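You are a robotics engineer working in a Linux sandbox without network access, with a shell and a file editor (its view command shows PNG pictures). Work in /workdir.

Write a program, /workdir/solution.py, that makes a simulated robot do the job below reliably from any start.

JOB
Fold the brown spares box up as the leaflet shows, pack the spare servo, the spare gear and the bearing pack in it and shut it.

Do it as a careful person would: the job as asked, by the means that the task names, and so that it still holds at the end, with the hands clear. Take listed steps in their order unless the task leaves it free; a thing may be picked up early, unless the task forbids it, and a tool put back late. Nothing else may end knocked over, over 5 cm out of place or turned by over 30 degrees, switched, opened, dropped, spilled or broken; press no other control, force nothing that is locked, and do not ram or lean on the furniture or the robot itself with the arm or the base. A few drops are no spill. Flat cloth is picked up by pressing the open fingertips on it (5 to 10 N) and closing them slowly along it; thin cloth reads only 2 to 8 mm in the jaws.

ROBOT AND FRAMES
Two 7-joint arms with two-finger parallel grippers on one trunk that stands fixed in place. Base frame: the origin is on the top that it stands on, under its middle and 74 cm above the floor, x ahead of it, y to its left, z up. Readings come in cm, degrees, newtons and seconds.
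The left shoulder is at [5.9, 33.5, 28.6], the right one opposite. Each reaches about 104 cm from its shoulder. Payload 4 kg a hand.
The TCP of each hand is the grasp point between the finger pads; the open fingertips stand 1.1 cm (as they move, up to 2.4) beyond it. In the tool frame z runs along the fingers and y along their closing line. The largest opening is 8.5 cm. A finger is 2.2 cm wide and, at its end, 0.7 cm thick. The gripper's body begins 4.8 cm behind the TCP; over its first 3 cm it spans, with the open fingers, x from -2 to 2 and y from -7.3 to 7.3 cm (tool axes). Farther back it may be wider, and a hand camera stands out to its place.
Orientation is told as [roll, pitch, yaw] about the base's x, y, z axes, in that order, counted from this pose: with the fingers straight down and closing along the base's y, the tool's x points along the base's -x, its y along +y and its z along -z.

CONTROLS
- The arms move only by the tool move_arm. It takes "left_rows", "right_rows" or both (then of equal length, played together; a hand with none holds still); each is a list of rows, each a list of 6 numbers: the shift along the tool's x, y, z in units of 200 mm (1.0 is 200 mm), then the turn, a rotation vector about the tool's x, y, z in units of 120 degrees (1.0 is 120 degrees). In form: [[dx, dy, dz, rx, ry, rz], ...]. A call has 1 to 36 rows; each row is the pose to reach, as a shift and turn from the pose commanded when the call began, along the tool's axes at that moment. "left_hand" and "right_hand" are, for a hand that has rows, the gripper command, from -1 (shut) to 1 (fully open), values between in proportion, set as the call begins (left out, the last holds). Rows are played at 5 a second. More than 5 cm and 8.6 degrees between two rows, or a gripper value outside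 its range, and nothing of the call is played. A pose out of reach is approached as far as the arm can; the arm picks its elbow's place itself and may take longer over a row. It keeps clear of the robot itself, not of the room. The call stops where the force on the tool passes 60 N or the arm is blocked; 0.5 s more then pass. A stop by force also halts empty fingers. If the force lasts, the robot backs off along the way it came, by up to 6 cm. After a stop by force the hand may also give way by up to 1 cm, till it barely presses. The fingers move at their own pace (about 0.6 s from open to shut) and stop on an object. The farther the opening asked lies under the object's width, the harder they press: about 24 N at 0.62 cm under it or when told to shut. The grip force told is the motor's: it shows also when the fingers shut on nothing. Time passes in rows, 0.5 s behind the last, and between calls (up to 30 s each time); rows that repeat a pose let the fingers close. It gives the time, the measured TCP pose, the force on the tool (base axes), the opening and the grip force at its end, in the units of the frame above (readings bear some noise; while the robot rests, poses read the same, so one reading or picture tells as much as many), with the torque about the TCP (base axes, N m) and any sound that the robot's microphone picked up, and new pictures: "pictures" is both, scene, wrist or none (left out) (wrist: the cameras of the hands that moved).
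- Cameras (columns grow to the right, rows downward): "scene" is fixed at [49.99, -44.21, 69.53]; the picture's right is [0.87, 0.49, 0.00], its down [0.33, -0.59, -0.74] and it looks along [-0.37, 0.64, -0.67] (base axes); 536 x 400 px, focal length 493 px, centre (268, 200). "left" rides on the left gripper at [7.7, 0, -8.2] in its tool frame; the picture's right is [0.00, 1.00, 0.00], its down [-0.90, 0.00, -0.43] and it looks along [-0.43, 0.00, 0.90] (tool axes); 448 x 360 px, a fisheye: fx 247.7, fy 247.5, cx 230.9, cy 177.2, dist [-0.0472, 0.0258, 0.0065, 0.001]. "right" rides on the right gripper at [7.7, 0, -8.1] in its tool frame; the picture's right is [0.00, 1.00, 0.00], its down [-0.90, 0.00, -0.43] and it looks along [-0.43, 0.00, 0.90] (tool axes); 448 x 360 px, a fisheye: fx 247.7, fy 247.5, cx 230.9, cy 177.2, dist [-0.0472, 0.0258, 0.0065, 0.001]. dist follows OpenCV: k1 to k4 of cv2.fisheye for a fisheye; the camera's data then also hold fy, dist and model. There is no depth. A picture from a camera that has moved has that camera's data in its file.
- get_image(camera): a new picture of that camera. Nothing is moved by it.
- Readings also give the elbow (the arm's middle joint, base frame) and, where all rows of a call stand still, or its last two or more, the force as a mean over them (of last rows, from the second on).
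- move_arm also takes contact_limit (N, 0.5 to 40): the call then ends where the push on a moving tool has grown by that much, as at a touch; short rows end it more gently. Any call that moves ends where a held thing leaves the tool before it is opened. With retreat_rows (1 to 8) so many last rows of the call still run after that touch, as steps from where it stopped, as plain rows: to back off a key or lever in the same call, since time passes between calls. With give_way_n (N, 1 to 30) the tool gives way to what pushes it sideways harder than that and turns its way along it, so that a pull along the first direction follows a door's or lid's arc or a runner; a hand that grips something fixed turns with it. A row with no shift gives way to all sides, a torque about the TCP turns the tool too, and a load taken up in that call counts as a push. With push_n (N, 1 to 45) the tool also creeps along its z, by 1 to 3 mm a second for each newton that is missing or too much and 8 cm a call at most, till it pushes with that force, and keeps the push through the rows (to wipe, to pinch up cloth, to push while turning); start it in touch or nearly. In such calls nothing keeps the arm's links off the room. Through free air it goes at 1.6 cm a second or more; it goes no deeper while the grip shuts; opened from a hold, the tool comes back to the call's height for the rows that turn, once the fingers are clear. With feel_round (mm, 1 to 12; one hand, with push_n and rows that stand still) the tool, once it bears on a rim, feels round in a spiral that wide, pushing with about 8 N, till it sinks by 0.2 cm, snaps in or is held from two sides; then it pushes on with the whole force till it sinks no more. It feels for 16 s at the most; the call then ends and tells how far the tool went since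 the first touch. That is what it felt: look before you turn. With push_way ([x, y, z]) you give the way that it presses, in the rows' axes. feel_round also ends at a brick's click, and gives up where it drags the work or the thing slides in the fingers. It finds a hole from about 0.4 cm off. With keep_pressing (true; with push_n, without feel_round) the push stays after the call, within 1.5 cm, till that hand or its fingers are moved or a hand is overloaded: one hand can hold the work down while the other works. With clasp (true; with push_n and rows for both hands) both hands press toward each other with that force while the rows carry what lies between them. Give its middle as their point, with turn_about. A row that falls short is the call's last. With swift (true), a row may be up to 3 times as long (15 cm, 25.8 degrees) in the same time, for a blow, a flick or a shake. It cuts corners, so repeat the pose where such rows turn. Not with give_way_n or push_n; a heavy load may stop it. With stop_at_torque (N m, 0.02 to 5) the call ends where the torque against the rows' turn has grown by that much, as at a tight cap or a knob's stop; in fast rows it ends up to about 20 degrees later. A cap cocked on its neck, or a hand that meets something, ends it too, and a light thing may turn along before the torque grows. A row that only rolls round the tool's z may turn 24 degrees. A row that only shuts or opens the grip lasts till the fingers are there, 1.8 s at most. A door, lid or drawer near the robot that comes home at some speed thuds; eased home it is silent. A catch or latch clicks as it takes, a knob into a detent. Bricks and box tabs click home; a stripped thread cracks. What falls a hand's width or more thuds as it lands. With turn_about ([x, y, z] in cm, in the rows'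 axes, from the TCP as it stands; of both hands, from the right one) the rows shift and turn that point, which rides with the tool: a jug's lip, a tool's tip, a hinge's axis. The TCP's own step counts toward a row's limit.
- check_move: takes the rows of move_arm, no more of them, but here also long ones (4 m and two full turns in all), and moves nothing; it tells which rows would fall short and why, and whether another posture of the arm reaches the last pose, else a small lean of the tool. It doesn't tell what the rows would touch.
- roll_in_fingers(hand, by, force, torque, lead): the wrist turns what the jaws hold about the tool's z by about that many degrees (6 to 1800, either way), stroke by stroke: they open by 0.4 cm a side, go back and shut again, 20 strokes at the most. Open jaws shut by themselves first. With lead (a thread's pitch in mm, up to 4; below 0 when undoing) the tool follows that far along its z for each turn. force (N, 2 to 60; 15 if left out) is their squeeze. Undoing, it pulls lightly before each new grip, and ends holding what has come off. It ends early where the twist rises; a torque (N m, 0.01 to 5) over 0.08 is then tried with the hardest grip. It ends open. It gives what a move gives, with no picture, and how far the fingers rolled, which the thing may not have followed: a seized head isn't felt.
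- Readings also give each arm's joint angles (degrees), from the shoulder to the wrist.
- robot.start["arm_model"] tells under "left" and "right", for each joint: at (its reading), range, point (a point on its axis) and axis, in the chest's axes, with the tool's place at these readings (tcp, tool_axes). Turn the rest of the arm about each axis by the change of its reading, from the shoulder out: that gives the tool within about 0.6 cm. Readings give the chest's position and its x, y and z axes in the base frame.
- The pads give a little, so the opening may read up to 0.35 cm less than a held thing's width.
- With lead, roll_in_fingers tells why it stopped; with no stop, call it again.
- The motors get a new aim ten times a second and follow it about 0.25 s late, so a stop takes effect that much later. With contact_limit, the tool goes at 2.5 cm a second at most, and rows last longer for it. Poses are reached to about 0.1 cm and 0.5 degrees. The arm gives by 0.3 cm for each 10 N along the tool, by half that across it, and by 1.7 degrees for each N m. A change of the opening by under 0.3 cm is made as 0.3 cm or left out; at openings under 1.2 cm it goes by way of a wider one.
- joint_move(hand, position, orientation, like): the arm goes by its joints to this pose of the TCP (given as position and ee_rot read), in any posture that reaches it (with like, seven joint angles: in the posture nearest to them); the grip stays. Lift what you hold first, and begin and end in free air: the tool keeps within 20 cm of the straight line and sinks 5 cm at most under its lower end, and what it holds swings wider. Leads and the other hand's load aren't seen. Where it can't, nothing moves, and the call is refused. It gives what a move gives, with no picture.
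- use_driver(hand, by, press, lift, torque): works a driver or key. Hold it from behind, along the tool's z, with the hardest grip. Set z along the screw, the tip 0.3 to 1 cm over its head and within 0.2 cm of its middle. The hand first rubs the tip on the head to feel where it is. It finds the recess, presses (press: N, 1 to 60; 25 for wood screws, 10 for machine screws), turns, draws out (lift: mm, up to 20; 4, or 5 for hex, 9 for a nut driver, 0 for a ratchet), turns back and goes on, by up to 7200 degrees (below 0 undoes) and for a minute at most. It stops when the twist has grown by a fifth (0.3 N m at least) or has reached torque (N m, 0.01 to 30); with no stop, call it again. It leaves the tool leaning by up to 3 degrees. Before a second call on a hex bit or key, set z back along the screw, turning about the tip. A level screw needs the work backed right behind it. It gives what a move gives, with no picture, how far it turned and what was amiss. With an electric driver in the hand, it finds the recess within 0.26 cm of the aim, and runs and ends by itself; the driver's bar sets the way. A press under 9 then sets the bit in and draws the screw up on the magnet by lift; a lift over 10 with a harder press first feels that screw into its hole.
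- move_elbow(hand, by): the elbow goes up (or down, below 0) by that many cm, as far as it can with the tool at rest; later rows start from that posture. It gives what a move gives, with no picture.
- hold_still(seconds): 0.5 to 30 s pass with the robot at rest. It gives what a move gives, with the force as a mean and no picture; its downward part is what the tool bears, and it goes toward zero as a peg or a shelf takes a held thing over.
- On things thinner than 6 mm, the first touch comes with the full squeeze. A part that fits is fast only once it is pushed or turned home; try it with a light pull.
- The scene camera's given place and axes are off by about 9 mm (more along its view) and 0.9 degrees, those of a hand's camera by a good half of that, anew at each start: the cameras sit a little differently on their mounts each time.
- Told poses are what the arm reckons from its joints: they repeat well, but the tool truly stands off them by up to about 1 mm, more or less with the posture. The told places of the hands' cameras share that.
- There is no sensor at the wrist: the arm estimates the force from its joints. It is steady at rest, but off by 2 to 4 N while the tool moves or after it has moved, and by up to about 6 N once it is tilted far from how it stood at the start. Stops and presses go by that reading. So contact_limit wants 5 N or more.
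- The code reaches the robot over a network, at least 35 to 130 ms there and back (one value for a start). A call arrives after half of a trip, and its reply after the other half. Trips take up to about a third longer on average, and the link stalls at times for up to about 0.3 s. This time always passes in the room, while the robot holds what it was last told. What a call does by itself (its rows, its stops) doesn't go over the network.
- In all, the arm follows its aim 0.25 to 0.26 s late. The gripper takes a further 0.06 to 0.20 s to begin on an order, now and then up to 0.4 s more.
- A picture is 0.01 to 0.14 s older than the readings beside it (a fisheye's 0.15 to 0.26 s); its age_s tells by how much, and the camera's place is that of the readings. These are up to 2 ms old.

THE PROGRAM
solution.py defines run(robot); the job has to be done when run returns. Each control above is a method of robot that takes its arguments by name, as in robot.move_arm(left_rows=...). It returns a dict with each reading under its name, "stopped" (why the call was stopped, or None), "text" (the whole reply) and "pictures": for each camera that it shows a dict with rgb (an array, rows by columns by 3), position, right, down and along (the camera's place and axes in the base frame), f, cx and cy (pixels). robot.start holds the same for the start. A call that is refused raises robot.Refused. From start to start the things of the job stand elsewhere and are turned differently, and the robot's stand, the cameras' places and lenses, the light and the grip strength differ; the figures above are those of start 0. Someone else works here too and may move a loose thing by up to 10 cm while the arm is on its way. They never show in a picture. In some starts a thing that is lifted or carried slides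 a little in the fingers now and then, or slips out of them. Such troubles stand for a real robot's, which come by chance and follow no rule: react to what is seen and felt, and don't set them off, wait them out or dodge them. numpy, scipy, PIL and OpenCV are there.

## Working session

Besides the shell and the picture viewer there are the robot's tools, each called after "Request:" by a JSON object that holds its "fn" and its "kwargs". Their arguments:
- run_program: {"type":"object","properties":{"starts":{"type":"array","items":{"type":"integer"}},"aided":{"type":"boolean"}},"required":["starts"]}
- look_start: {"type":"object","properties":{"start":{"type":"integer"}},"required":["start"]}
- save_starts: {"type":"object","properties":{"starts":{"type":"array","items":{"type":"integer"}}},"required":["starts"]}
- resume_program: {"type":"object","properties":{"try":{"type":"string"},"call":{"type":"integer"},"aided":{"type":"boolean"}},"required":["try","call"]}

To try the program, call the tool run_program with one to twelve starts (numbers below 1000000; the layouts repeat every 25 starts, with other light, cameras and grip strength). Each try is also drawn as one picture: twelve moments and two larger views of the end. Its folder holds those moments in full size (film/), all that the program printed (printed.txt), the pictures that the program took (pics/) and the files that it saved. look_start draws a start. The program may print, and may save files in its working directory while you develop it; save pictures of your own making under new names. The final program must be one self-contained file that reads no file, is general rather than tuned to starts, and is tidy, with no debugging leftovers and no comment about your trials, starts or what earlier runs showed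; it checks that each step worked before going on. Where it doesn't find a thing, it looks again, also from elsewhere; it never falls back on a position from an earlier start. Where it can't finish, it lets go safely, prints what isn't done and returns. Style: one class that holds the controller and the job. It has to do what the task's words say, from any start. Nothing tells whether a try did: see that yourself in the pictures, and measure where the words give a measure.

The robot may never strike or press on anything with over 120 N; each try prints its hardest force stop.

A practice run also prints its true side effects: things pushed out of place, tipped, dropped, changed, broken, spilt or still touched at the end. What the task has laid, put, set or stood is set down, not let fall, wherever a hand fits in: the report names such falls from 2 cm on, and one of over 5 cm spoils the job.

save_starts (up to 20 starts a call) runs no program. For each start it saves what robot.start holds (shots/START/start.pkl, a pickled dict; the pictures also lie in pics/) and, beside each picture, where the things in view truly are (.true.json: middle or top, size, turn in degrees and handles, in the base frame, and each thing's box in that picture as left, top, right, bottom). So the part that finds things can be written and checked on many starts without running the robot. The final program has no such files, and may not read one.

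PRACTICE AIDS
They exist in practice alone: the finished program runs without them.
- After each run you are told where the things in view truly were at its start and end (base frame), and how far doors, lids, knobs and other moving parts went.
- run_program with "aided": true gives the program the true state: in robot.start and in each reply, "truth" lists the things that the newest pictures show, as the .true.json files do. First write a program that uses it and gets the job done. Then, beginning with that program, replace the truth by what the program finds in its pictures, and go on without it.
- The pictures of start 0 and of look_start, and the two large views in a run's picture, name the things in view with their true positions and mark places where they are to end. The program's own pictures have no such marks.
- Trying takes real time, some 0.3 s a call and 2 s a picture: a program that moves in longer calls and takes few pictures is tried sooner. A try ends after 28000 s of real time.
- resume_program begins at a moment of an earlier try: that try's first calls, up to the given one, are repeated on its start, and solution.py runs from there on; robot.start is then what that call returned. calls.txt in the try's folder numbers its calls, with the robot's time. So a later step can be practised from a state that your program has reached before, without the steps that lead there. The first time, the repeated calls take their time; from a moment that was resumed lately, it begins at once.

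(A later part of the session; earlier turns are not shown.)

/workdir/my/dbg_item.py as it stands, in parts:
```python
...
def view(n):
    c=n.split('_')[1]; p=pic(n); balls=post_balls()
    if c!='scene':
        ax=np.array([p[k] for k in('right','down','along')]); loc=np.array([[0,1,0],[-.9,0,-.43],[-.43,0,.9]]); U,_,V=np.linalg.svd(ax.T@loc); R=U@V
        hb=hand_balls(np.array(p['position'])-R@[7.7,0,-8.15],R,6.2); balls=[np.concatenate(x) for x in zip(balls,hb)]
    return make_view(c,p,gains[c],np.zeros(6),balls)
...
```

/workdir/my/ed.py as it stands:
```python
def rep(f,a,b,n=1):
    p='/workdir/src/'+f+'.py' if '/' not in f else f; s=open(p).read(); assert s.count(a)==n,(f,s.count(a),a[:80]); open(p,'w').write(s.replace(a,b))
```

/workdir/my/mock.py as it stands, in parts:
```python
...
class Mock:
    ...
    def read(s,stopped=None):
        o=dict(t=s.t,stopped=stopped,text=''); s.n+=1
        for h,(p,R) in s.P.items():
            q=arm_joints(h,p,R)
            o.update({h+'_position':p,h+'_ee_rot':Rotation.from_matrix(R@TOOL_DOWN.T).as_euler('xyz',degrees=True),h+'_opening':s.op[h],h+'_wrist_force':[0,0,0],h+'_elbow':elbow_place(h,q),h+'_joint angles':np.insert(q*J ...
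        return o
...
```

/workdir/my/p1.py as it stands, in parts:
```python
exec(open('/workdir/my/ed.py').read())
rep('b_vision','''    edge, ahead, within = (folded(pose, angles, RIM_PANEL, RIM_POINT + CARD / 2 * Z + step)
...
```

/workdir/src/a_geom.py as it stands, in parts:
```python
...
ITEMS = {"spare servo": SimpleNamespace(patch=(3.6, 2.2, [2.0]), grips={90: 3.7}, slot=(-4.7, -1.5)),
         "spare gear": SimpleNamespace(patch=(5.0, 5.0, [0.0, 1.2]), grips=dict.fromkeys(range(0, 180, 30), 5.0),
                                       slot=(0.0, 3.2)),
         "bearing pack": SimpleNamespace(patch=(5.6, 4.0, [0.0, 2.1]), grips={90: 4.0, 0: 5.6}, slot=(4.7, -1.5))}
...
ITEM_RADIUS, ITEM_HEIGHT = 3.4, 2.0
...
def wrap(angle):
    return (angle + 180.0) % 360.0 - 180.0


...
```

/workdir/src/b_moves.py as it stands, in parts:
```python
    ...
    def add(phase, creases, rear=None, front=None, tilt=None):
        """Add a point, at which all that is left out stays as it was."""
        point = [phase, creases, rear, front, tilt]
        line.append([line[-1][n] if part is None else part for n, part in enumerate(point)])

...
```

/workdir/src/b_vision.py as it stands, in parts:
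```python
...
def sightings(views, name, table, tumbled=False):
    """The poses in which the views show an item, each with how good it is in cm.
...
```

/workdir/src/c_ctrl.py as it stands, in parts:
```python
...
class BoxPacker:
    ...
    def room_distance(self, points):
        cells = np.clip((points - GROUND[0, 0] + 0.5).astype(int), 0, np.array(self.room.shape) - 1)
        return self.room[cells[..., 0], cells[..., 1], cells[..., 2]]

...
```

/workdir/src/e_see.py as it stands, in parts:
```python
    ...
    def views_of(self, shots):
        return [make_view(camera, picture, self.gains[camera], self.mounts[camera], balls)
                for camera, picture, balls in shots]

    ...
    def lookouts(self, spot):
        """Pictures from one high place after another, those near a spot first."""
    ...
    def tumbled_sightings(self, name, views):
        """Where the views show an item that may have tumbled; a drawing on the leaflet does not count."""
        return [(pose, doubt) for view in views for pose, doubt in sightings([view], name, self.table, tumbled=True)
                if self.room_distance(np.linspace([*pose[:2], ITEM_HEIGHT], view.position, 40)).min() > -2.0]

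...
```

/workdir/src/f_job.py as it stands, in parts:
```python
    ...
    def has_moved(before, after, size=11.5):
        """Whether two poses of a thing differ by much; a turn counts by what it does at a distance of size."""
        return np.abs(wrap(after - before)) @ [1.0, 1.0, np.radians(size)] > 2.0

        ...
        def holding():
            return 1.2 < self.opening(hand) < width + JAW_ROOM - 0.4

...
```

```bash
cd /workdir; sed -n 1,200p src/f_job.py
```

```text
    # ----------------------------------------------------------------------------- moving things
    @staticmethod
    def has_moved(before, after, size=11.5):
        """Whether two poses of a thing differ by much; a turn counts by what it does at a distance of size."""
        return np.abs(wrap(after - before)) @ [1.0, 1.0, np.radians(size)] > 2.0

    def tow(self, entry):
        """Slide the box one leg nearer to where an entry of the plan wants it."""
        stroke = tow_stroke(self.angles)
        pinch = bool(raised_sides(self.angles))
        goal = entry.pose if pinch else np.append(entry.pose[:2], self.pose[2])
        vias = [leg.poses[-1] for leg in entry.legs[:-1] if self.has_moved(self.pose, leg.poses[-1])]
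        entry.legs = self.tow_legs(self.pose, goal, self.angles, stroke, vias)
        if entry.legs is None:
            self.make_plan()
            return
        self.clear_items()
        hand, index, poses = entry.legs[0].hand, entry.legs[0].index, entry.legs[0].poses
        places = to_world(poses, stroke.places[index, 1])
        turns = spin(Z, poses[:, 2]) @ stroke.turns[index, 1]
        self.make_room(hand, places, turns)
        self.go(hand, to_world(self.pose, stroke.places[index, 0]), turns[0], opening=stroke.openings[0])
        stayed = self.look()
        if self.has_moved(poses[0], self.pose):
            return
        (over, down), (turn, _) = self.placed(self.pose, stroke, index)
        if not stayed:
            self.make_room(hand, places, turns)
            self.go(hand, over, turn, opening=stroke.openings[0])
        if pinch:
            self.follow(hand, [over, down], turn)
            self.grip(hand, 0.0)
            if 0.12 < self.opening(hand) < 0.8:
                self.follow(hand, places[1:], turns[1:], step=1.5)
                self.pose = self.pose_held(hand, stroke, index)
            self.release(hand, stroke.openings[0])
        else:
            way = np.append(poses[-1, :2] - self.pose[:2], 0.0)
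            way *= min(1.0, 13.0 / np.linalg.norm(way))
            slip = 0.3 * way
            self.follow(hand, [over - slip / 2], turn)
            self.drag(hand, down - slip / 2, way + slip)
            self.pose = self.pose + way
        self.look()

    def drag(self, hand, place, way, force=12.0, clearance=0.7):
        """Come down from a clearance, press on the flat blank or an item, and slide it along the table."""
        self.follow(hand, [place + clearance * Z])
        self.touch(hand, -(clearance + 1.0) * Z)
        shifts = np.linspace(0.0 * way, way, int(np.linalg.norm(way) / 0.65) + 2)
        self.push(hand, force, -Z, [*np.zeros((5, 3)), *shifts, way])
        self.let_go(hand)

    def nudge(self, name, length=7.0):
        """Slide an item that no arm can grasp to where one can.  Returns False if that cannot be done either."""
        stroke, start = nudge_stroke(length), self.items[name]
        if min(self.grasp_costs(hand, name, start[None]).min() for hand in HANDS) < np.inf:
            return False
        ways = np.arange(0.0, 360.0, 15.0)
        frames, goals = start * [1, 1, 0] + ways[:, None] * Z, start + length * heading(ways)
        path = np.linspace(start, goals, 5, axis=1)[:, 2:] * [1, 1, 0] + ITEM_HEIGHT * Z
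        room = np.minimum(self.room_distance(path), inside(self.table, path)).min(-1) - ITEM_RADIUS
        room = np.minimum(room, self.loose_gap((path, np.array([ITEM_RADIUS])), besides=name))
        tolls = np.min([self.grasp_costs(hand, name, goals).min(-1) for hand in HANDS], 0)
        tolls = np.minimum(tolls, 30.0) + shortfall(room, 3.0, -2.0)
        fingers = hand_balls(to_world(frames[:, None], stroke.places[:, 1]),
                             spin(Z, ways)[:, None] @ stroke.turns[:, 1])
        tolls = tolls[:, None] + shortfall(self.loose_gap(fingers, besides=name), 1.2, -0.4)
        costs = np.array([self.reach_costs(hand, frames, stroke) for hand in HANDS]) + tolls
        if costs.min() == np.inf:
            return False
        side, way, index = np.unravel_index(np.argmin(costs), costs.shape)
        hand, ahead, (places, turns) = HANDS[side], heading(ways[way]), self.placed(frames[way], stroke, index)
        if self.hover(name, hand, places[0], turns[0], 0.0):
            places += (self.items[name] - start) * [1, 1, 0]
            if stroke.on_top[index]:
                self.drag(hand, places[1] - TOP_LEAD * ahead, length * ahead, force=8.0, clearance=4.0)
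            else:
                self.follow(hand, places, contact_limit=10.0)
                self.shift(hand, 7.0 * Z - ahead)
            self.find_again(name)
        return True

    def find_again(self, name, cameras=CAMERAS):
        """Bring an item's pose up to date.  Returns whether the arms could stay where they are for that."""
        seen = self.see_item(name, self.views_of(self.shoot(cameras)), sought=True)
        if not seen:
            self.seek_item(name)
        return seen

    def hover(self, name, hand, position, turn, opening):
        """Take a hand over an item and look at it closely.  Returns whether it lies where it was thought to."""
        before = self.items[name]
        self.go(hand, position, turn, opening)
        stayed = self.find_again(name, [hand])
        if self.has_moved(before, self.items[name], 5.0):
            return False
        if not stayed:
            self.go(hand, position, turn, opening)
        return True

    def pose_held(self, hand, stroke, index):
        """The box's pose, from that of the hand that pinches it."""
        position, turn = self.measured(hand)
        yaw = azimuth_of((turn @ stroke.turns[index, 1].T)[:, 0])
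        return np.append((position - to_world([0, 0, yaw], stroke.places[index, 1]))[:2], yaw)

    def release(self, hand, opening):
        """Open the fingers and rise."""
        for _ in range(2):
            self.grip(hand, opening)
        self.shift(hand, 7.0 * Z)

    def carry(self, name, goals, tolls, height=0.0):
        """Pick an item up and set it down at the best of some poses.  Returns False if no arm can."""
        stroke = self.grasps[name]
        choice = self.choose_grasp(name, goals, tolls, height)
        if choice is None:
            return False
        hand, index, goal = choice
        width = stroke.widths[index]
        (over, down), (turn, _) = self.placed(self.items[name], stroke, index)
        (above, set_down), (end_turn, _) = self.placed(goal, stroke, index)
        self.make_room(hand, np.array([over, down, above, set_down]), np.array([turn, turn, end_turn, end_turn]))
        if not self.hover(name, hand, over, turn, width + JAW_ROOM):
            return True
        (over, down), (turn, _) = self.placed(self.items[name], stroke, index)
        self.follow(hand, [over, down + 3.0 * Z], turn)
        self.touch(hand, -3.0 * Z, limit=10.0, step=0.5)
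        self.grip(hand, 0.0)
        self.loads[hand] = name

        def holding():
            return 1.2 < self.opening(hand) < width + JAW_ROOM - 0.4

        if holding() and not self.shift(hand, over - down):
            try:
                self.go(hand, above + height * Z, end_turn)
            except Unfinished:
                if holding():
                    raise
        if holding():
            self.follow(hand, [self.position[hand] * [1, 1, 0] + (set_down[2] + height + 2.5) * Z])
        if holding():
            self.touch(hand, -2.6 * Z, limit=8.0, step=0.3)
        self.slipped[name] = not holding()
        self.items[name] = goal + (self.position[hand] - set_down) * [1, 1, 0]
        self.release(hand, max(self.opening(hand), width) + 1.4)
        self.loads[hand] = None
        if self.slipped[name]:
            self.find_again(name)
        else:
            self.see_item(name, self.views_of(self.shoot()))
        return True

    def clear_items(self):
        """Move the items that lie where the box or the hands will have to go."""
        for name in ITEMS:
            for _ in range(5):
                if name in self.packed or self.in_the_way(self.items[name][None])[0] <= 0:
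                    break
                spots = self.free_spots(name)
                tolls = 0.1 * np.linalg.norm(spots[:, :2] - self.items[name][:2], axis=-1)
                if not (self.carry(name, spots, tolls) or self.nudge(name)):
                    break

    def pack(self, name):
        """Put an item on its place on the box's floor; one that has slipped in is taken up and set down anew."""
        def within(x, y):
            return (np.abs(to_local(self.pose, self.items[name] * [1, 1, 0]))[:2] < [x, y]).all()

        for _ in range(10):
            if within(6.8, 4.6) and not self.slipped[name]:
                break
            slot = to_world(self.pose, [*ITEMS[name].slot, 0.0])
            if not self.carry(name, slot + np.arange(0.0, 360.0, 30.0)[:, None] * Z, np.zeros(12), CARD):
                spots = self.free_spots(name)
                reach = np.max([self.grasp_costs(hand, name, spots).min(-1) for hand in HANDS], 0)
                if not (self.carry(name, spots, reach) or self.nudge(name)):
                    self.seek_item(name)
        if not within(8.5, 6.5):
            raise Unfinished(f"the {name} could not be packed")
        self.packed.append(name)

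    # ---------------------------------------------------------------------------------- folding
    def reach_station(self):
        """Get the box to where the next step can be done.  Returns the working hand and both variants."""
        for _ in range(14):
            self.clear_items()
            entry = self.plan[0]
            cost, *choice = self.assign(self.pose, entry.name)
            cost += self.step_room(self.pose, entry.name, self.angles)[0]
            off = np.linalg.norm(self.pose[:2] - entry.pose[:2])
            if cost < max(entry.cost + 2.5, FAIR_COST) and off < 3.0:
                entry.legs = []
                return choice
            if off < 0.7 and (abs(wrap(self.pose[2] - entry.pose[2])) < 2.0 or not raised_sides(self.angles)):
                self.make_plan()
            else:
```

```bash
cd /workdir; cat src/e_see.py; sed -n 400,480p src/b_vision.py
```

```text
    # ----------------------------------------------------------------------------------- seeing
    def robot_balls(self):
        return [np.concatenate(part) for part in zip(post_balls(), *map(self.standing_balls, HANDS))]

    def shoot(self, cameras=CAMERAS):
        """Pictures with the arms at rest, each with where the robot's parts were."""
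        self.wait(0.5)
        balls = self.robot_balls()
        return [(camera, self.robot.get_image(camera=camera)["pictures"][camera], balls) for camera in cameras]

    def views_of(self, shots):
        return [make_view(camera, picture, self.gains[camera], self.mounts[camera], balls)
                for camera, picture, balls in shots]

    def peek(self, hand, spot, height, earlier):
        """Take a hand's camera over a spot, turned unlike the earlier times, which it adds to."""
        stroke = view_stroke(height)
        pose = np.array([spot[0], spot[1], 0.0])
        places, turns = self.placed(pose, stroke, slice(None))
        cost = self.reach_costs(hand, pose, stroke)[0]
        cost += shortfall(self.loose_gap(hand_balls(places[:, 0], turns[:, 0])), 4.0, 2.0)
        for turn in earlier:
            cost += 6.0 * np.maximum(turns[:, 0, :, 0] @ turn[:, 0], 0.0)
        best = np.argmin(cost)
        if cost[best] == np.inf:
            return []
        earlier.append(turns[best, 0])
        try:
            self.go(hand, places[best, 0], turns[best, 0])
        except Unfinished:
            return []
        return self.shoot([hand])

    def lookouts(self, spot):
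        """Pictures from one high place after another, those near a spot first."""
        spots = GROUND[::22, ::22].reshape(-1, 3)
        spots = spots[inside(self.table, spots) > 0]
        for place in spots[np.argsort(np.linalg.norm(spots[:, :2] - spot[:2], axis=-1))]:
            for hand in sorted(HANDS, key=lambda hand: abs(np.linalg.norm(place - SHOULDER[hand]) - 50.0)):
                shots = self.peek(hand, place, 30.0, [])
                if shots:
                    yield shots
                    break

    def survey(self):
        """Find the table, the leaflet, the blank and the items from high up."""
        shots = [(camera, picture, self.robot_balls()) for camera, picture in self.robot.start["pictures"].items()]
        for hand in HANDS:
            self.follow(hand, [self.position[hand] + 6.0 * Z, self.perch(hand)[0]])
        shots += self.shoot(HANDS)
        for twist in (0.0, 50.0, -50.0):
            for hand in HANDS:
                self.take_posture(hand, *self.perch(hand, twist))
            shots += self.shoot()
            for camera in CAMERAS:
                self.gains[camera] = colour_gains([picture for name, picture, _ in shots if name == camera])
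            views = self.views_of(shots)
            if self.map_room(views):
                break
        else:
            raise Unfinished("the table was not seen")
        self.pose = locate_box(views, self.table, {}).pose
        more = self.lookouts(self.pose)
        while not self.calibrate(views):
            shots = next(more, None)
            if shots is None:
                raise Unfinished("the blank was not found")
            views += self.views_of(shots)
            self.pose = locate_box(views, self.table, {}).pose
        self.map_room(views)                    # once more, now that the cameras' errors are known
        for name in ITEMS:
            if not self.see_item(name, views):
                self.seek_item(name)

    def map_room(self, views):
        """Note where the table, the walls and the leaflet are.  Returns whether the views show the table."""
        table = find_table(views)
        if table is None:
            return False
        walls = find_walls(views, table)
        self.table, self.room = table, room_distances(find_leaflet(views, table, walls), walls)
        return True

    def calibrate(self, views):
        """Fit the flat blank together with the errors of the cameras' mounts.  Returns whether that worked."""
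        for view in views:
            if view.camera == "scene":
                aim_mount(view, self.pose)
        fit = fit_box(views, self.pose, {}, {}, tune=True)
        if is_sound(fit):
            self.pose = fit.pose
            self.mounts.update({view.camera: view.mount for view in views})
        for view in views:
            view.mount = self.mounts[view.camera]
        return is_sound(fit)

    def study_blank(self):
        """Look at the flat blank closely from several sides, to know both hand cameras well."""
        shots = []
        for hand in HANDS:
            earlier = []
            for spot, height in (((0, -8, 0), 16.0), ((0, 14, 0), 18.0), ((0, 2, 0), 22.0)):
                shots += self.peek(hand, to_world(self.pose, spot), height, earlier)
        shots += self.shoot(["scene"])
        self.calibrate(self.views_of(shots))

    def tumbled_sightings(self, name, views):
        """Where the views show an item that may have tumbled; a drawing on the leaflet does not count."""
        return [(pose, doubt) for view in views for pose, doubt in sightings([view], name, self.table, tumbled=True)
                if self.room_distance(np.linspace([*pose[:2], ITEM_HEIGHT], view.position, 40)).min() > -2.0]

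    def see_item(self, name, views, sought=False):
        """Note where the views show an item; one that is sought may have tumbled.  Returns whether they show it."""
        found, old = list(sightings(views, name, self.table)), self.items.get(name)
        if sought and not found:
            found = self.tumbled_sightings(name, views)
        if not found:
            return False
        near = [(pose, doubt) for pose, doubt in found if old is not None and np.linalg.norm(pose[:2] - old[:2]) < 12.0]
        pose, doubt = min(near or found, key=lambda sighting: sighting[1])
        if old is None or sought or doubt < 0.25 or np.linalg.norm(pose[:2] - old[:2]) > 1.0 + 3.0 * doubt:
            yaw = 0.0 if old is None else old[2]
            pose[2] = 0.0 if name == "spare gear" else yaw + wrap(2 * (pose[2] - yaw)) / 2
            self.items[name] = pose
        return True

    def seek_item(self, name):
        """Look for an item from other places."""
        for shots in self.lookouts(self.items.get(name, np.zeros(3))):
            if self.see_item(name, self.views_of(shots), sought=True):
                return
        raise Unfinished(f"the {name} was not found")

    def close_shots(self, name):
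        """Pictures of a crease from above, one from either side of it."""
        _, crease, outward, _ = PANELS[name]
        shots = []
        for offset in (-6.0, 6.0):
            spot = to_world(self.pose, on_panel(self.angles, name, *crease) + offset * outward)
            hands = sorted(HANDS, key=lambda hand: np.linalg.norm(spot - self.position[hand]))
            tries = (self.peek(hand, spot, height, []) for height in (17.0, 28.0) for hand in hands)
            shots += next(filter(None, tries), [])
        return shots + self.shoot(["scene"])

    def look(self, step=None, likely=True, shots=None):
        """Bring the box's pose up to date and, after a step that is likely to have worked or not, its creases.

        Returns whether the arms could stay where they are for that.
        """
        guesses = [{**self.angles, **OUTCOME[step]}, self.angles][::1 if likely else -1] if step else [self.angles]
        names = list(ENOUGH.get(step, ()))
        views, more = self.views_of(shots or self.shoot()), self.lookouts(self.pose)
        for peeks in range(5):
            for searching in (False, True):
                fit = read_box(views, guesses, names, self.pose, self.table if searching else None)
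                if is_sound(fit):
                    self.pose, self.angles = fit.pose, fit.angles
                    for name in ITEMS:
                        self.see_item(name, views)
                    return not peeks
            views = views[-3:] + self.views_of(next(more, []))
        raise Unfinished("the box was lost from sight")
                break
            pose = fit.pose
        if names:
            fit = fit_box(views, fit.pose, read_creases(views, fit.pose, guess, names), dict.fromkeys(names, 3.0))
        fits.append(fit)
    return max(fits, key=lambda fit: likeness(views, fit.pose, fit.angles) + 8.0 * (fit is fits[0]))


def item_corners(name, plain):
    """The corners of the coloured part of an item, or of all of a servo that is plain, without its label."""
    length, width, heights = ITEMS[name].patch
    if name == "spare gear":
        ring = heading(np.arange(0.0, 360.0, 15.0))[:, :2] * length / 2
    elif plain:
        ring, heights = _mirrored(SERVO_OUTLINE), [0.0, ITEM_HEIGHT]
    else:
        ring = _mirrored([(length / 2, -width / 2), (length / 2, width / 2)])
    return np.array([[x, y, z] for z in heights for x, y in ring])


def patches(view, name, plain):
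    """The outlines of the patches that have an item's colour; those of a plain servo are dark and not teal."""
    light, warm, _ = view.chroma
    masks = [view.colours[name]]
    if plain:
        masks = [(light < level * np.where(warm > -0.04, 1.0, 0.6)) & ~view.hidden for level in DARK_LEVELS]
    for mask in masks:
        closed = cv2.morphologyEx(mask.astype(np.uint8), cv2.MORPH_CLOSE, np.ones((3, 3), np.uint8))
        yield from (contour for contour in cv2.findContours(closed, cv2.RETR_LIST, cv2.CHAIN_APPROX_NONE)[0]
                    if len(contour) > 5 and cv2.contourArea(contour, oriented=True) <= 0)


def stands_out(view, name, plain, contour):
    """Whether a patch is more than shaded card or a shadow: vivid or, for a plain servo, grey or black."""
    blob = cv2.drawContours(np.zeros(view.hidden.shape, np.uint8), [contour], 0, 1, -1)
    if not plain:
        return view.vivid[name][(blob > 0) & view.colours[name]].mean() >= 0.35
    light, warm, yellow = view.chroma
    near, far = (cv2.dilate(blob, np.ones((size, size), np.uint8)) for size in (3, 9))
    inner, ring = blob > 0, (far > near) & ~view.hidden
    solid = cv2.contourArea(contour) > 0.75 * cv2.contourArea(cv2.convexHull(contour))
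    contrast = np.percentile(light[ring], 30) / np.percentile(light[inner], 70)
    grey = -0.07 < np.median(warm[inner]) < 0.15 and np.median(yellow[inner]) < 0.12
    on_table = view.colours["table"][ring].mean() > 0.8 and np.median(warm[inner]) > -0.03
    return solid and (contrast > 1.15 or on_table if grey else contrast > 1.6 and np.median(light[inner]) < 100)


def sightings(views, name, table, tumbled=False):
    """The poses in which the views show an item, each with how good it is in cm.

    An item that has tumbled may lie any way up or partly under the robot, and the servo may show no label.
    """
    plain = tumbled and name == "spare servo"
    directions, corners = heading(np.arange(0.0, 360.0, 15.0))[:, :2], item_corners(name, plain)
    footprint, height = np.ptp(corners[:, :2], axis=0).prod(), corners[:, 2].max()
    for view in views:
        shrouded = cv2.dilate(view.hidden.astype(np.uint8), np.ones((5, 5), np.uint8))
        for contour in patches(view, name, plain):
            pixels = contour[:, 0].astype(float)
            top = unproject(view, pixels, height)
            distance = np.linalg.norm(top.mean(0) - view.position)
            area = cv2.contourArea(cv2.convexHull(top[:, :2].astype(np.float32))) / footprint
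            cut = pixels.min() < 1 or (pixels > view.size - 2).any()
            covered = sample(shrouded, pixels).mean() > 0.2 + 0.25 * tumbled
            astray = distance > 2.6 * (view.position[2] - 1.0) or inside(table, top.mean(0)) < -1.0 * tumbled
            if cut or covered or astray or not 0.4 < area < 3.0 or not stands_out(view, name, plain, contour):
                continue
            extent = (pixels @ directions.T).max(0)
            bounded = sample(shrouded, pixels[(pixels @ directions.T).argmax(0)]) < 0.5
            scale = view.focal[0] / distance

            def errors(values):
                beyond = (project(view, to_world(values[:3], corners)) @ directions.T).max(0) + values[3] - extent
                return np.append(np.where(bounded | (beyond < 0), 1.0, 0.1) * beyond, values[3])

            result = min((least_squares(errors, [*top.mean(0)[:2], yaw, 0.0], x_scale=[1, 1, 20, 1], max_nfev=15)
                          for yaw in range(0, 360 if plain else 180, 60)), key=lambda r: r.cost)
            misfit = np.sqrt(np.mean(result.fun ** 2))
            doubt = (misfit + (1.5 if view.camera == "scene" else 0.8)) / scale / max(bounded.mean(), 0.1)
            if doubt < 0.8 if tumbled else misfit < 0.7 + 0.12 * scale:
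                yield result.x[:3], doubt
```

```bash
cd /workdir; cat my/ev_plain.py; cat my/z6.py; wc runs/120_start5245/log.txt; cut -c1-200 runs/120_start5245/log.txt | head -150
```

```text
# label-down servo emulation: usage ev_plain.py [stride] ; prints hit and false rates
import sys,glob,cv2,numpy as np,pickle
from multiprocessing import Pool
cv2.setNumThreads(1)
exec(''.join(open(f).read() for f in sorted(glob.glob('/workdir/src/*.py'))))
def one(f):
    out=[]; B=BoxPacker.__new__(BoxPacker); ST=pickle.load(open(f.replace('rec.pkl','states.pkl'),'rb'))
    if not ST: return []
    B.room=room_distances(*pickle.loads(ST[max(ST)])[1])
    for r in pickle.load(open(f,'rb'))[::int(sys.argv[1])]:
        t=r['items']['spare servo']
        if t is None: continue
        pose=np.array([*t['centre'][:2],t['yaw']]); z=t['centre'][2]+1.0
        for c,q,b in r['shots']:
            q={**q,'rgb':cv2.imdecode(q['rgb'],1)}
            v=make_view(c,q,r['gains'][c],r['mounts'][c],b); ctr=np.array([*pose[:2],z]); sight=ctr-v.position; vis=False
            if unit(sight)@v.axes[2]>0.45:
                u=project(v,ctr[None])[0]; rad=3.4*v.focal[0]/np.linalg.norm(sight)
                near=np.zeros(v.hidden.shape,np.uint8); cv2.circle(near,tuple(np.clip(u,-999,999).astype(int).tolist()),int(rad)+2,1,-1)
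                lab=(v.colours['spare servo']&(near>0))
                if lab.sum()>4:
                    pts=np.argwhere(lab)[:,::-1]; m=np.zeros_like(near); cv2.fillConvexPoly(m,cv2.convexHull(pts),1); m=cv2.dilate(m,np.ones((3,3),np.uint8))
                    k=max(3,int(rad*0.25)|1); ring=(cv2.dilate(m,np.ones((k,k),np.uint8))>m)&~v.colours['table']
                    if ring.sum()>3:
                        px=q['rgb'][ring].astype(float); s=px.sum(1); col=px[s<=np.percentile(s,60)].mean(0)
                        q['rgb'][m>0]=np.clip(col+np.random.default_rng(0).normal(0,2,(int(m.sum()),3)),0,255)
                        v=make_view(c,q,r['gains'][c],r['mounts'][c],b)
                        vis=c!='scene' and np.linalg.norm(sight)<2.2*(v.position[2]-1) and not (v.hidden&(near>0)).any() and (u>rad).all() and (u<v.size-rad).all() and m.sum()>0.25*rad**2
            B.table=r['table']; S=B.tumbled_sightings('spare servo',[v]); errs=[np.linalg.norm(p[:2]-pose[:2]) for p,_ in S]
            if vis and len(sys.argv)>2 and not any(e<3 for e in errs):
                l,w,y=v.chroma; uu=u.astype(int); a=(slice(uu[1]-2,uu[1]+3),slice(uu[0]-2,uu[0]+3)); print('miss',z>2.15,round(np.linalg.norm(sight)),'l',l[a].mean().round(),'w',w[a].mean().round(2),'y',y[a].mean().round(2),'steep',round(np.linalg.norm(sight)/v.position[2],1))
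            best=min([s for s,e in zip(S,errs) if e<3],key=lambda s:s[1],default=None)
            crop=lambda p: cv2.resize(cv2.getRectSubPix(np.ascontiguousarray(q['rgb'][...,::-1]),(int(14*v.focal[0]/np.linalg.norm([*p[:2],2]-v.position)),)*2,tuple(project(v,np.array([[*p[:2],2.]]))[0].tolist())),(90,90))
            out.append(dict(f=f,cam=c,vis=vis,inbox=z>2.15,dist=np.linalg.norm(sight),err=best and np.linalg.norm(best[0][:2]-pose[:2]),yaw=best and abs(wrap(2*(best[0][2]-pose[2]))/2),
                            fp=[(s[1],crop(s[0])) for s,e in zip(S,errs) if e>=3],im=crop(pose) if vis else None))
    return out
R=sum(Pool(8).map(one,sorted(glob.glob('/workdir/runs/1[01][56]_*/rec.pkl'))),[])
V=[r for r in R if r['vis']]
for lo,hi in((0,25),(25,45),(45,99)):
    for inbox in(False,True):
        W=[r for r in V if lo<=r['dist']<hi and r['inbox']==inbox]; H=[r for r in W if r['err'] is not None]
        if W: print(lo,hi,'box' if inbox else 'table',len(H),'/',len(W),H and ('err',np.percentile([r['err'] for r in H],[50,90]).round(2),'yaw',np.percentile([r['yaw'] for r in H],[50,75,90]).round()))
FP=[x for r in R for x in r['fp']]; print('views',len(R),'with false',sum(bool(r['fp']) for r in R),'scene',sum(bool(r['fp']) for r in R if r['cam']=='scene'))
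def sheet(ims):
    ims=ims[::max(1,len(ims)//24)][:24]; ims+=[np.zeros((90,90,3),np.uint8)]*(24-len(ims)); return np.vstack([np.hstack(ims[:12]),np.hstack(ims[12:])])
cv2.imwrite('/workdir/my/m.png',np.vstack([sheet([r['im'] for r in V if r['err'] is None]),sheet([r['fp'][0][1] for r in R if r['fp']])]))
def body(s):
    s.pose = np.array([33.6, 30.5, 177.0]); s.plan[0].pose = s.pose.copy(); s.plan[0].cost = 20.0; s.plan[0].legs = []
    for h in HANDS: s.resync(h)
    s.mounts = {c: np.zeros(6) for c in CAMERAS}; s.gains = {c: np.array(g) for c, g in GAINS.items()}
    s.items['spare servo'] = np.array([54.0, 19.0, 0.0]); s.slipped['spare servo'] = True
    s.find_again('spare servo'); print('found', s.items['spare servo']); s.pack('spare servo')
def run(robot): dev_run(robot, body, STATE)
GAINS = {'left': [0.944, 1.0, 1.048], 'right': [0.95, 1.0, 1.034], 'scene': [0.997, 1.0, 0.984]}
  40  565 2881 runs/120_start5245/log.txt
found [ 60.3  21.3 -66. ]
== 797 pack spare servo
  carry 4 spare servo [ 60.  21. -66.] -> [ 60.3  21.3 -66. ] False ([60.0, 21.5, 1.0], 180)
  carry 4 spare servo [ 60.  21. -66.] -> [ 60.3  21.3 -66. ] False ([60.0, 21.5, 1.0], 180)
  posture 7 left 17 bend 29.6 True 1.8s 0
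  NOTE hover 10 spare servo [ 60.3  21.3 -66. ] [ 61.2  19.8 -42.7]
  NOTE nudge 10 spare servo [ 60.  21. -66.] -> [ 61.2  19.8 -42.7] True ([60.0, 21.5, 1.0], 180)
  carry 10 spare servo [ 61.  20. -43.] -> [ 61.2  19.8 -42.7] False ([60.0, 21.5, 1.0], 180)
  carry 10 spare servo [ 61.  20. -43.] -> [ 61.2  19.8 -42.7] False ([60.0, 21.5, 1.0], 180)
  posture 14 left 16 bend 15.1 True 1.5s 1
  NOTE hover 17 spare servo [ 61.2  19.8 -42.7] [ 60.   20.9 -36.3]
  NOTE nudge 17 spare servo [ 61.  20. -43.] -> [ 60.   20.9 -36.3] True ([60.0, 21.5, 1.0], 180)
  carry 17 spare servo [ 60.  21. -36.] -> [ 60.   20.9 -36.3] False ([60.0, 21.5, 1.0], 180)
  carry 17 spare servo [ 60.  21. -36.] -> [ 60.   20.9 -36.3] False ([60.0, 21.5, 1.0], 180)
  posture 19 left 22 bend 25.5 True 1.8s 2
  NOTE seek 26 spare servo
  NOTE hover 34 spare servo [ 60.   20.9 -36.3] [ 60.3  21.4 -62. ]
  NOTE nudge 34 spare servo [ 60.  21. -36.] -> [ 60.3  21.4 -62. ] True ([60.0, 21.5, 1.0], 180)
  carry 34 spare servo [ 60.  21. -62.] -> [ 60.3  21.4 -62. ] False ([60.0, 21.5, 1.0], 180)
  carry 34 spare servo [ 60.  21. -62.] -> [ 60.3  21.4 -62. ] False ([60.0, 21.5, 1.0], 180)
  posture 36 left 22 bend 39.4 True 1.8s 0
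  NOTE seek 41 spare servo
  NOTE hover 45 spare servo [ 60.3  21.4 -62. ] [ 60.2  21.3 -37.9]
  NOTE nudge 45 spare servo [ 60.  21. -62.] -> [ 60.2  21.3 -37.9] True ([60.0, 21.5, 1.0], 180)
  carry 45 spare servo [ 60.  21. -38.] -> [ 60.2  21.3 -37.9] False ([60.0, 21.5, 1.0], 180)
  carry 45 spare servo [ 60.  21. -38.] -> [ 60.2  21.3 -37.9] False ([60.0, 21.5, 1.0], 180)
  NOTE hover 49 spare servo [ 60.2  21.3 -37.9] [ 61.2  20.  -42.5]
  NOTE nudge 49 spare servo [ 60.  21. -38.] -> [ 61.2  20.  -42.5] True ([60.0, 21.5, 1.0], 180)
  carry 49 spare servo [ 61.  20. -42.] -> [ 61.2  20.  -42.5] False ([60.0, 21.5, 1.0], 180)
  carry 49 spare servo [ 61.  20. -42.] -> [ 61.2  20.  -42.5] False ([60.0, 21.5, 1.0], 180)
  posture 53 left 12 bend 17.0 True 1.4s 1
  NOTE hover 56 spare servo [ 61.2  20.  -42.5] [ 60.   20.8 -35.9]
  NOTE nudge 56 spare servo [ 61.  20. -42.] -> [ 60.   20.8 -35.9] True ([60.0, 21.5, 1.0], 180)
  carry 56 spare servo [ 60.  21. -36.] -> [ 60.   20.8 -35.9] False ([60.0, 21.5, 1.0], 180)
  carry 56 spare servo [ 60.  21. -36.] -> [ 60.   20.8 -35.9] False ([60.0, 21.5, 1.0], 180)
  NOTE seek 66 spare servo
  NOTE nudge 89 spare servo [ 60.  21. -36.] -> [ 53.1  19.4 -54.5] True ([53.2, 19.6, 1.0], 180)
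  carry 112 spare servo [ 53.  19. -54.] -> [ 38.4  31.8 150. ] True ([38.1, 31.8, 1.3], 180)
FINISHED
t=1381 calls=112 real=94
```

```bash
cd /workdir; python - <<'E'
exec(open('/workdir/my/ed.py').read())
rep('f_job','''    def has_moved(before, after, size=11.5):
        """Whether two poses of a thing differ by much; a turn counts by what it does at a distance of size."""
        return np.abs(wrap(after - before)) @ [1.0, 1.0, np.radians(size)] > 2.0''','''    def has_moved(before, after, size=11.5, slack=2.0):
        """Whether two poses of a thing differ by over slack; a turn counts by what it does at a distance of size."""
        return np.abs(wrap(after - before)) @ [1.0, 1.0, np.radians(size)] > slack''')
rep('f_job','''        if self.has_moved(before, self.items[name], 5.0):
            return False''','''        if self.has_moved(before, self.items[name], 5.0, slack=5.0 if self.slipped[name] else 2.0):
            return False''')
E
time python my/ev_plain.py 1
```

```text
0 25 table 16 / 17 ('err', array([0.32, 0.51]), 'yaw', array([1., 2., 7.]))
0 25 box 9 / 21 ('err', array([1.21, 1.72]), 'yaw', array([35., 39., 43.]))
25 45 table 59 / 59 ('err', array([0.3 , 0.52]), 'yaw', array([2., 3., 6.]))
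25 45 box 3 / 7 ('err', array([1.42, 1.71]), 'yaw', array([68., 74., 78.]))
45 99 table 26 / 26 ('err', array([0.38, 0.59]), 'yaw', array([2., 4., 5.]))
views 4029 with false 321 scene 33
real	7m38.221s
user	14m50.490s
sys	0m1.289s
```

View /workdir/my/m.png

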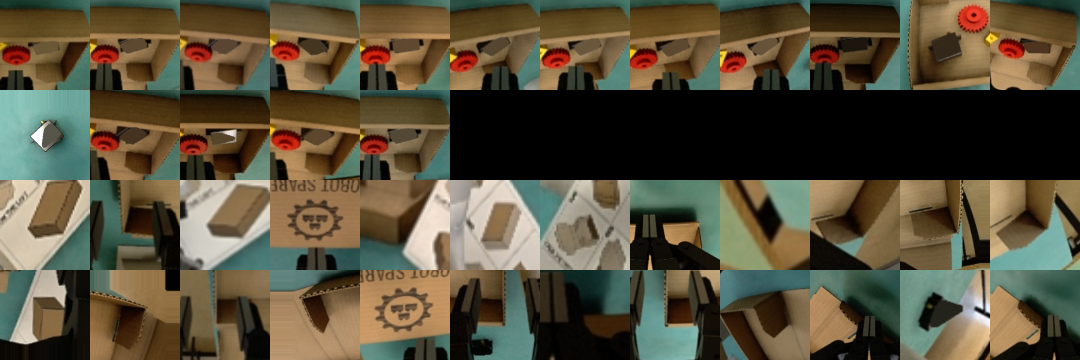

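```bash
cd /workdir; grep -n "slipped" src/*.py; sed -n 1,30p src/c_ctrl.py; cat my/dev.py | head -120
```

```text
src/c_ctrl.py:18:        self.slipped = dict.fromkeys(ITEMS, False)      # whether an item last left the fingers by itself
src/f_job.py:97:        if self.has_moved(before, self.items[name], 5.0, slack=5.0 if self.slipped[name] else 2.0):
src/f_job.py:147:        self.slipped[name] = not holding()
src/f_job.py:151:        if self.slipped[name]:
src/f_job.py:169:        """Put an item on its place on the box's floor; one that has slipped in is taken up and set down anew."""
src/f_job.py:174:            if within(6.8, 4.6) and not self.slipped[name]:


class Unfinished(Exception):
    """A step that could not be done."""


class BoxPacker:
    """The controller of both arms, what is known of the table, and the job."""

    def __init__(self, robot):
        self.robot = robot
        self.reading = robot.start
        self.position, self.turn = {}, {}       # the poses last commanded
        for hand in HANDS:
            self.resync(hand)
        self.clicked = False                    # whether a click has been heard
        self.loads = dict.fromkeys(HANDS)       # the item that each hand carries
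        self.slipped = dict.fromkeys(ITEMS, False)      # whether an item last left the fingers by itself
        self.gains, self.mounts = {}, {camera: np.zeros(6) for camera in CAMERAS}
        self.table = self.room = None           # the top's corners; the distances to what is fixed
        self.pose = np.zeros(3)                 # the box's x, y and yaw
        self.angles = {}                        # its creases
        self.items, self.packed = {}, []        # name -> x, y, yaw; the names of those in the box
        self.steps = {name: make_step(name) for stage in STAGES for name in stage}
        self.grasps = {name: grasp_stroke(name) for name in ITEMS}
        self.done = []                          # the steps that are done
        self.plan = []                          # the steps to come, each with the box's pose for it
        self.random = np.random.default_rng(0)

    # ---------------------------------------------------------------------------- moving a hand


# ---- dev only
import pickle, time, base64, zlib, traceback
np.set_printoptions(suppress=True, linewidth=200, precision=1)
USE_TRUTH = False
REC = []; LOG = []; _print = print
def print(*a): LOG.append(' '.join(map(str, a)))
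def gapinfo(o):
    B = []
    for h in HANDS:
        R = Rotation.from_euler('xyz', o[h + '_ee_rot'], degrees=True).as_matrix() @ TOOL_DOWN; p = np.array(o[h + '_position'])
        B.append((arm_balls(h, p, R, o[h + '_opening'], np.array(o[h + '_elbow'])), arm_balls(h, p, R, o[h + '_opening'])))
    g = cdist(B[0][0][0], B[1][0][0]) - B[0][0][1][:, None] - B[1][0][1]; i, j = np.unravel_index(np.argmin(g), g.shape)
    return f'gap {g.min():.1f} balls {i} {j} model {ball_gap(B[0][1], B[1][1]):.1f} j3 {o["left_joint angles"][2]} {o["right_joint angles"][2]}'
class Spy:
    def __init__(s, robot):
        s._r = robot; s.start = robot.start; s.Refused = robot.Refused; s.n = 0; s.T = {}; s.fresh = set(); s.note(robot.start)
    def note(s, o):
        for t in o.get('truth', []): s.T[t['name']] = t; s.fresh.add(t['name'])
    def __getattr__(s, k):
        f = getattr(s._r, k)
        def g(**a):
            s.n += 1; o = f(**a); s.note(o); t = o.get('text', '')
            for l in t.split('\n'):
                if 'heard' in l: print('   ', s.n, l[:100])
                if 'out of reach' in l and k != 'move_elbow': print('   ', s.n, 'SHORT', l[:200])
            st = o.get('stopped')
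            if 'other arm' in t and k != 'check_move': print('    NOTE', gapinfo(o))
            if st and 'as was asked' not in st: print('   ', s.n, 'STOP', st[:150])
            return o
        return g
    def box(s):
        t = s.T.get('brown spares box')
        if t is None: return None, {}
        return np.array([*t['centre'][:2], t['yaw']]), {n[17:]: t['now'] for n, t in s.T.items() if 'now' in t and n in s.fresh and n.startswith('brown')}
def short(n): return ''.join(x[0] for x in n.split()) if ' ' in n else n
def wrapm(name, fn):
    old = getattr(BoxPacker, name); setattr(BoxPacker, name, lambda s, *a, **k: fn(old, s, *a, **k))
def _shoot(old, s, *a, **k):
    if not getattr(s, 'closing', 0): s.robot.fresh = set()
    out = old(s, *a, **k); s.shots = out
    if len(out) == 3: s.first = out
    return out
wrapm('shoot', _shoot)
def _look(old, s, step=None, likely=True, shots=None):
    prior = (s.pose.copy(), dict(s.angles)); names = ENOUGH.get(step, ()); n0 = s.robot.n
    if shots: s.first = shots; print('  NOTE close', [c for c, _, _ in shots])
    try: stayed = old(s, step, likely, shots)
    finally:
        p, A = s.robot.box()
        REC.append(dict(shots=[(c, {**q, 'rgb': cv2.imencode('.jpg', q['rgb'], [1, 97])[1]}, b) for c, q, b in s.first], prior=prior, step=step, truth=(p, A), gains=s.gains, mounts=dict(s.mounts), table=s.table,
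                        items={n: s.robot.T.get(n) for n in ITEMS}, n=s.robot.n, close=bool(shots)))
    if not likely: print('  NOTE unlikely')
    if s.has_moved(prior[0], s.pose): print('  NOTE box moved', s.robot.n, prior[0], s.pose)
    if s.robot.n > n0 + 4: print('  NOTE look took', s.robot.n - n0, 'calls')
    if p is not None:
        d = wrap(s.pose - p)
        if step or np.abs(d) @ [1, 1, .2] > 0.5:
            print('  look', s.robot.n, p, 'err', d.round(2).tolist(), s.robot.T['brown spares box']['tilt'] or '', {short(k): (round(float(s.angles.get(k, 0))), round(v)) for k, v in A.items() if k in names or abs(v - s.angles.get(k, 0)) > 9})
    elif step: print('  look', s.robot.n, s.pose, {short(k): round(float(s.angles.get(k, 0))) for k in names})
    return stayed
wrapm('look', _look)
def _cal(old, s, views):
    ok = old(s, views); p, _ = s.robot.box()
    if not ok or p is not None and np.abs(wrap(s.pose - p)) @ [1, 1, .2] > 0.6: print('  calibrate', ok, s.pose, p)
    return ok
wrapm('calibrate', _cal)
def _plan(old, s):
    t = time.time(); old(s); o = ''; last = None
    for p in s.plan:
        if last is None or (p.pose != last).any(): o += f' | {p.pose.round()}'
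        last = p.pose; o += f" {short(p.name)}:{p.cost:.0f}"
    print('plan', s.pose.round(), f'{time.time() - t:.0f}s', o)
wrapm('make_plan', _plan)
def _tow(old, s, goal):
    a = s.pose; old(s, goal); print('  tow', s.robot.n, a.round(), '->', s.pose, 'goal', goal.pose.round())
wrapm('tow', _tow)
def _carry(old, s, name, *a):
    p = s.items[name]; r = old(s, name, *a); t = s.robot.T.get(name)
    print('  carry', s.robot.n, name, p.round(), '->', s.items[name], r, t and (t['centre'], t['tilt'])); return r
wrapm('carry', _carry)
KEYS = ('gains', 'mounts', 'table', 'pose', 'angles', 'items', 'packed', 'done', 'plan')
STATES = {}
def keep(s):
    STATES[s.robot.n + getattr(s, 'n0', 0)] = pickle.dumps(({k: getattr(s, k) for k in KEYS}, ROOM, s.position, s.turn))
def _fold(old, s, attempt):
    keep(s); print(f'== {s.robot.n + getattr(s, "n0", 0)} {s.plan[0].name} t={s.reading["t"]:.0f}'); r = old(s, attempt)
    if not r[1]: print('  FAILED', r[0])
    return r
def _engage(old, s):
    hand, i, k = old(s); st = s.steps[s.plan[0].name]; f = lambda v: ' '.join(f'{x:.1f}' for x in v)
    print('  by', hand, 'x', f(st.work.turns[i, 0][:, 0]), 'z', f(st.work.turns[i, 0][:, 2]), 'hold', f(st.hold.places[k, -1]), 'z', f(st.hold.turns[k, 0][:, 2])); return hand, i, k
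wrapm('engage', _engage)
wrapm('fold_next', _fold)
def _pack(old, s, name):
    keep(s); print(f'== {s.robot.n + getattr(s, "n0", 0)} pack {name}'); return old(s, name)
wrapm('pack', _pack)
def _over(old, s, hand, seconds):
    old(s, hand, seconds)
    if VERBOSE: print('  top', hand, s.force(hand))
wrapm('overbend', _over)
VERBOSE = False
ROOM = None; _rd = room_distances
def room_distances(*a):
    global ROOM
    ROOM = a; return _rd(*a)
def dev_run(robot, body, state=None):
    global ROOM
    b = BoxPacker(Spy(robot)); t0 = time.time()
    if state:
        b.n0, blob = state; d, ROOM, b.position, b.turn = pickle.loads(zlib.decompress(base64.b64decode(blob))); b.__dict__.update(d); b.room = _rd(*ROOM)
    try: body(b); print('FINISHED'); _print('FINISHED')
    except Exception as e:
        print('UNFINISHED', repr(e), b.robot.n, [f'{f.name}:{f.lineno}' for f in traceback.extract_tb(e.__traceback__) if f.name[0] not in '<_'][2:]); _print(LOG[-1][:300])
    finally:
        print(f't={b.reading["t"]:.0f} calls={b.robot.n} real={time.time() - t0:.0f}')
        open('log.txt', 'w').write('\n'.join(LOG) + '\n'); pickle.dump(REC, open('rec.pkl', 'wb')); pickle.dump(STATES, open('states.pkl', 'wb'))
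def rd(s, h, tag='', cams=()):
    u = spin(Z, s.pose[2]); p, R = s.measured(h); s.robot.fresh = set()
```

```bash
cd /workdir; python - <<'E'
exec(open('/workdir/my/ed.py').read())
rep('c_ctrl','''        self.slipped = dict.fromkeys(ITEMS, False)      # whether an item last left the fingers by itself
''','''        self.slipped = set()                    # the items that lie where they slipped to
        self.tumbled = set()                    # those that have slipped at some time and may lie any way up
''')
rep('f_job','slack=5.0 if self.slipped[name] else 2.0','slack=5.0 if name in self.tumbled else 2.0')
rep('f_job','''        self.slipped[name] = not holding()
''','''        self.slipped = self.slipped - {name} if holding() else self.slipped | {name}
        self.tumbled |= self.slipped
''')
rep('f_job','if self.slipped[name]:','if name in self.slipped:')
rep('f_job','and not self.slipped[name]:','and name not in self.slipped:')
rep('e_see','''    def tumbled_sightings(self, name, views):
        """Where the views show an item that may have tumbled; a drawing on the leaflet does not count."""
        return [(pose, doubt) for view in views for pose, doubt in sightings([view], name, self.table, tumbled=True)
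                if self.room_distance(np.linspace([*pose[:2], ITEM_HEIGHT], view.position, 40)).min() > -2.0]

    def see_item(self, name, views, sought=False):
        """Note where the views show an item; one that is sought may have tumbled.  Returns whether they show it."""
        found, old = list(sightings(views, name, self.table)), self.items.get(name)
        if sought and not found:
            found = self.tumbled_sightings(name, views)
''','''    def see_item(self, name, views, sought=False):
        """Note where the views show an item, if it is sought also less clearly.  Returns whether they show it."""
        found, old = list(sightings(views, name, self.table)), self.items.get(name)
        if sought and not found and name == "spare servo" and name in self.tumbled:
            found = list(sightings(views, name, self.table, loosely=True, plain=True))
        if sought and not found:
            found = list(sightings(views, name, self.table, loosely=True))
''')
rep('e_see','''        """Look for an item from other places."""
        for shots in self.lookouts(self.items.get(name, np.zeros(3))):
            if self.see_item(name, self.views_of(shots), sought=True):
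                return
''','''        """Look for an item from other places, the second time round as one that may have tumbled."""
        for _ in range(2):
            for shots in self.lookouts(self.items.get(name, np.zeros(3))):
                if self.see_item(name, self.views_of(shots), sought=True):
                    return
            self.tumbled.add(name)
''')
rep('b_vision','''def sightings(views, name, table, tumbled=False):
    """The poses in which the views show an item, each with how good it is in cm.

    An item that has tumbled may lie any way up or partly under the robot, and the servo may show no label.
    """
    plain = tumbled and name == "spare servo"
''','''def sightings(views, name, table, loosely=False, plain=False):
    """The poses in which the views show an item, each with how good it is in cm.

    Taken loosely, the item may lie any way up or partly under the robot.  A plain servo shows no label.
    """
''')
rep('b_vision','0.2 + 0.25 * tumbled','0.2 + 0.25 * loosely')
rep('b_vision','-1.0 * tumbled','-1.0 * loosely')
rep('b_vision','if doubt < 0.8 if tumbled else','if doubt < 0.8 if loosely else')
rep('b_vision','''    solid = cv2.contourArea(contour) > 0.75 * cv2.contourArea(cv2.convexHull(contour))
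''','''    hollow = cv2.contourArea(contour) < 0.75 * cv2.contourArea(cv2.convexHull(contour))
    if hollow or not ring.any() or (view.colours["table"] | view.colours["card"])[ring].mean() < 0.4:
        return False
''')
rep('b_vision','''    return solid and (contrast > 1.15 or on_table if grey else contrast > 1.6 and np.median(light[inner]) < 100)''','''    return contrast > 1.15 or on_table if grey else contrast > 1.6 and np.median(light[inner]) < 100''')
E
sed -i "s/S=B.tumbled_sightings('spare servo',\[v\])/S=list(sightings([v],'spare servo',r['table'],True,True))/" my/ev_plain.py
sed -i "s/s.slipped\['spare servo'\] = True/s.slipped.add('spare servo'); s.tumbled.add('spare servo')/" my/z6.py
nproc; uptime; time python my/ev_plain.py 3
```

```text
2
 02:21:38 up 12:57,  0 users,  load average: 1.58, 4.38, 4.06
0 25 table 3 / 3 ('err', array([0.3 , 0.33]), 'yaw', array([0., 1., 1.]))
0 25 box 5 / 7 ('err', array([1.45, 1.72]), 'yaw', array([38., 39., 47.]))
25 45 table 9 / 9 ('err', array([0.29, 0.4 ]), 'yaw', array([2., 3., 4.]))
25 45 box 1 / 1 ('err', array([1.78, 1.78]), 'yaw', array([68., 68., 68.]))
45 99 table 9 / 9 ('err', array([0.35, 0.6 ]), 'yaw', array([3., 4., 5.]))
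views 1383 with false 115 scene 18
real	2m19.288s
user	4m28.489s
sys	0m0.893s
```

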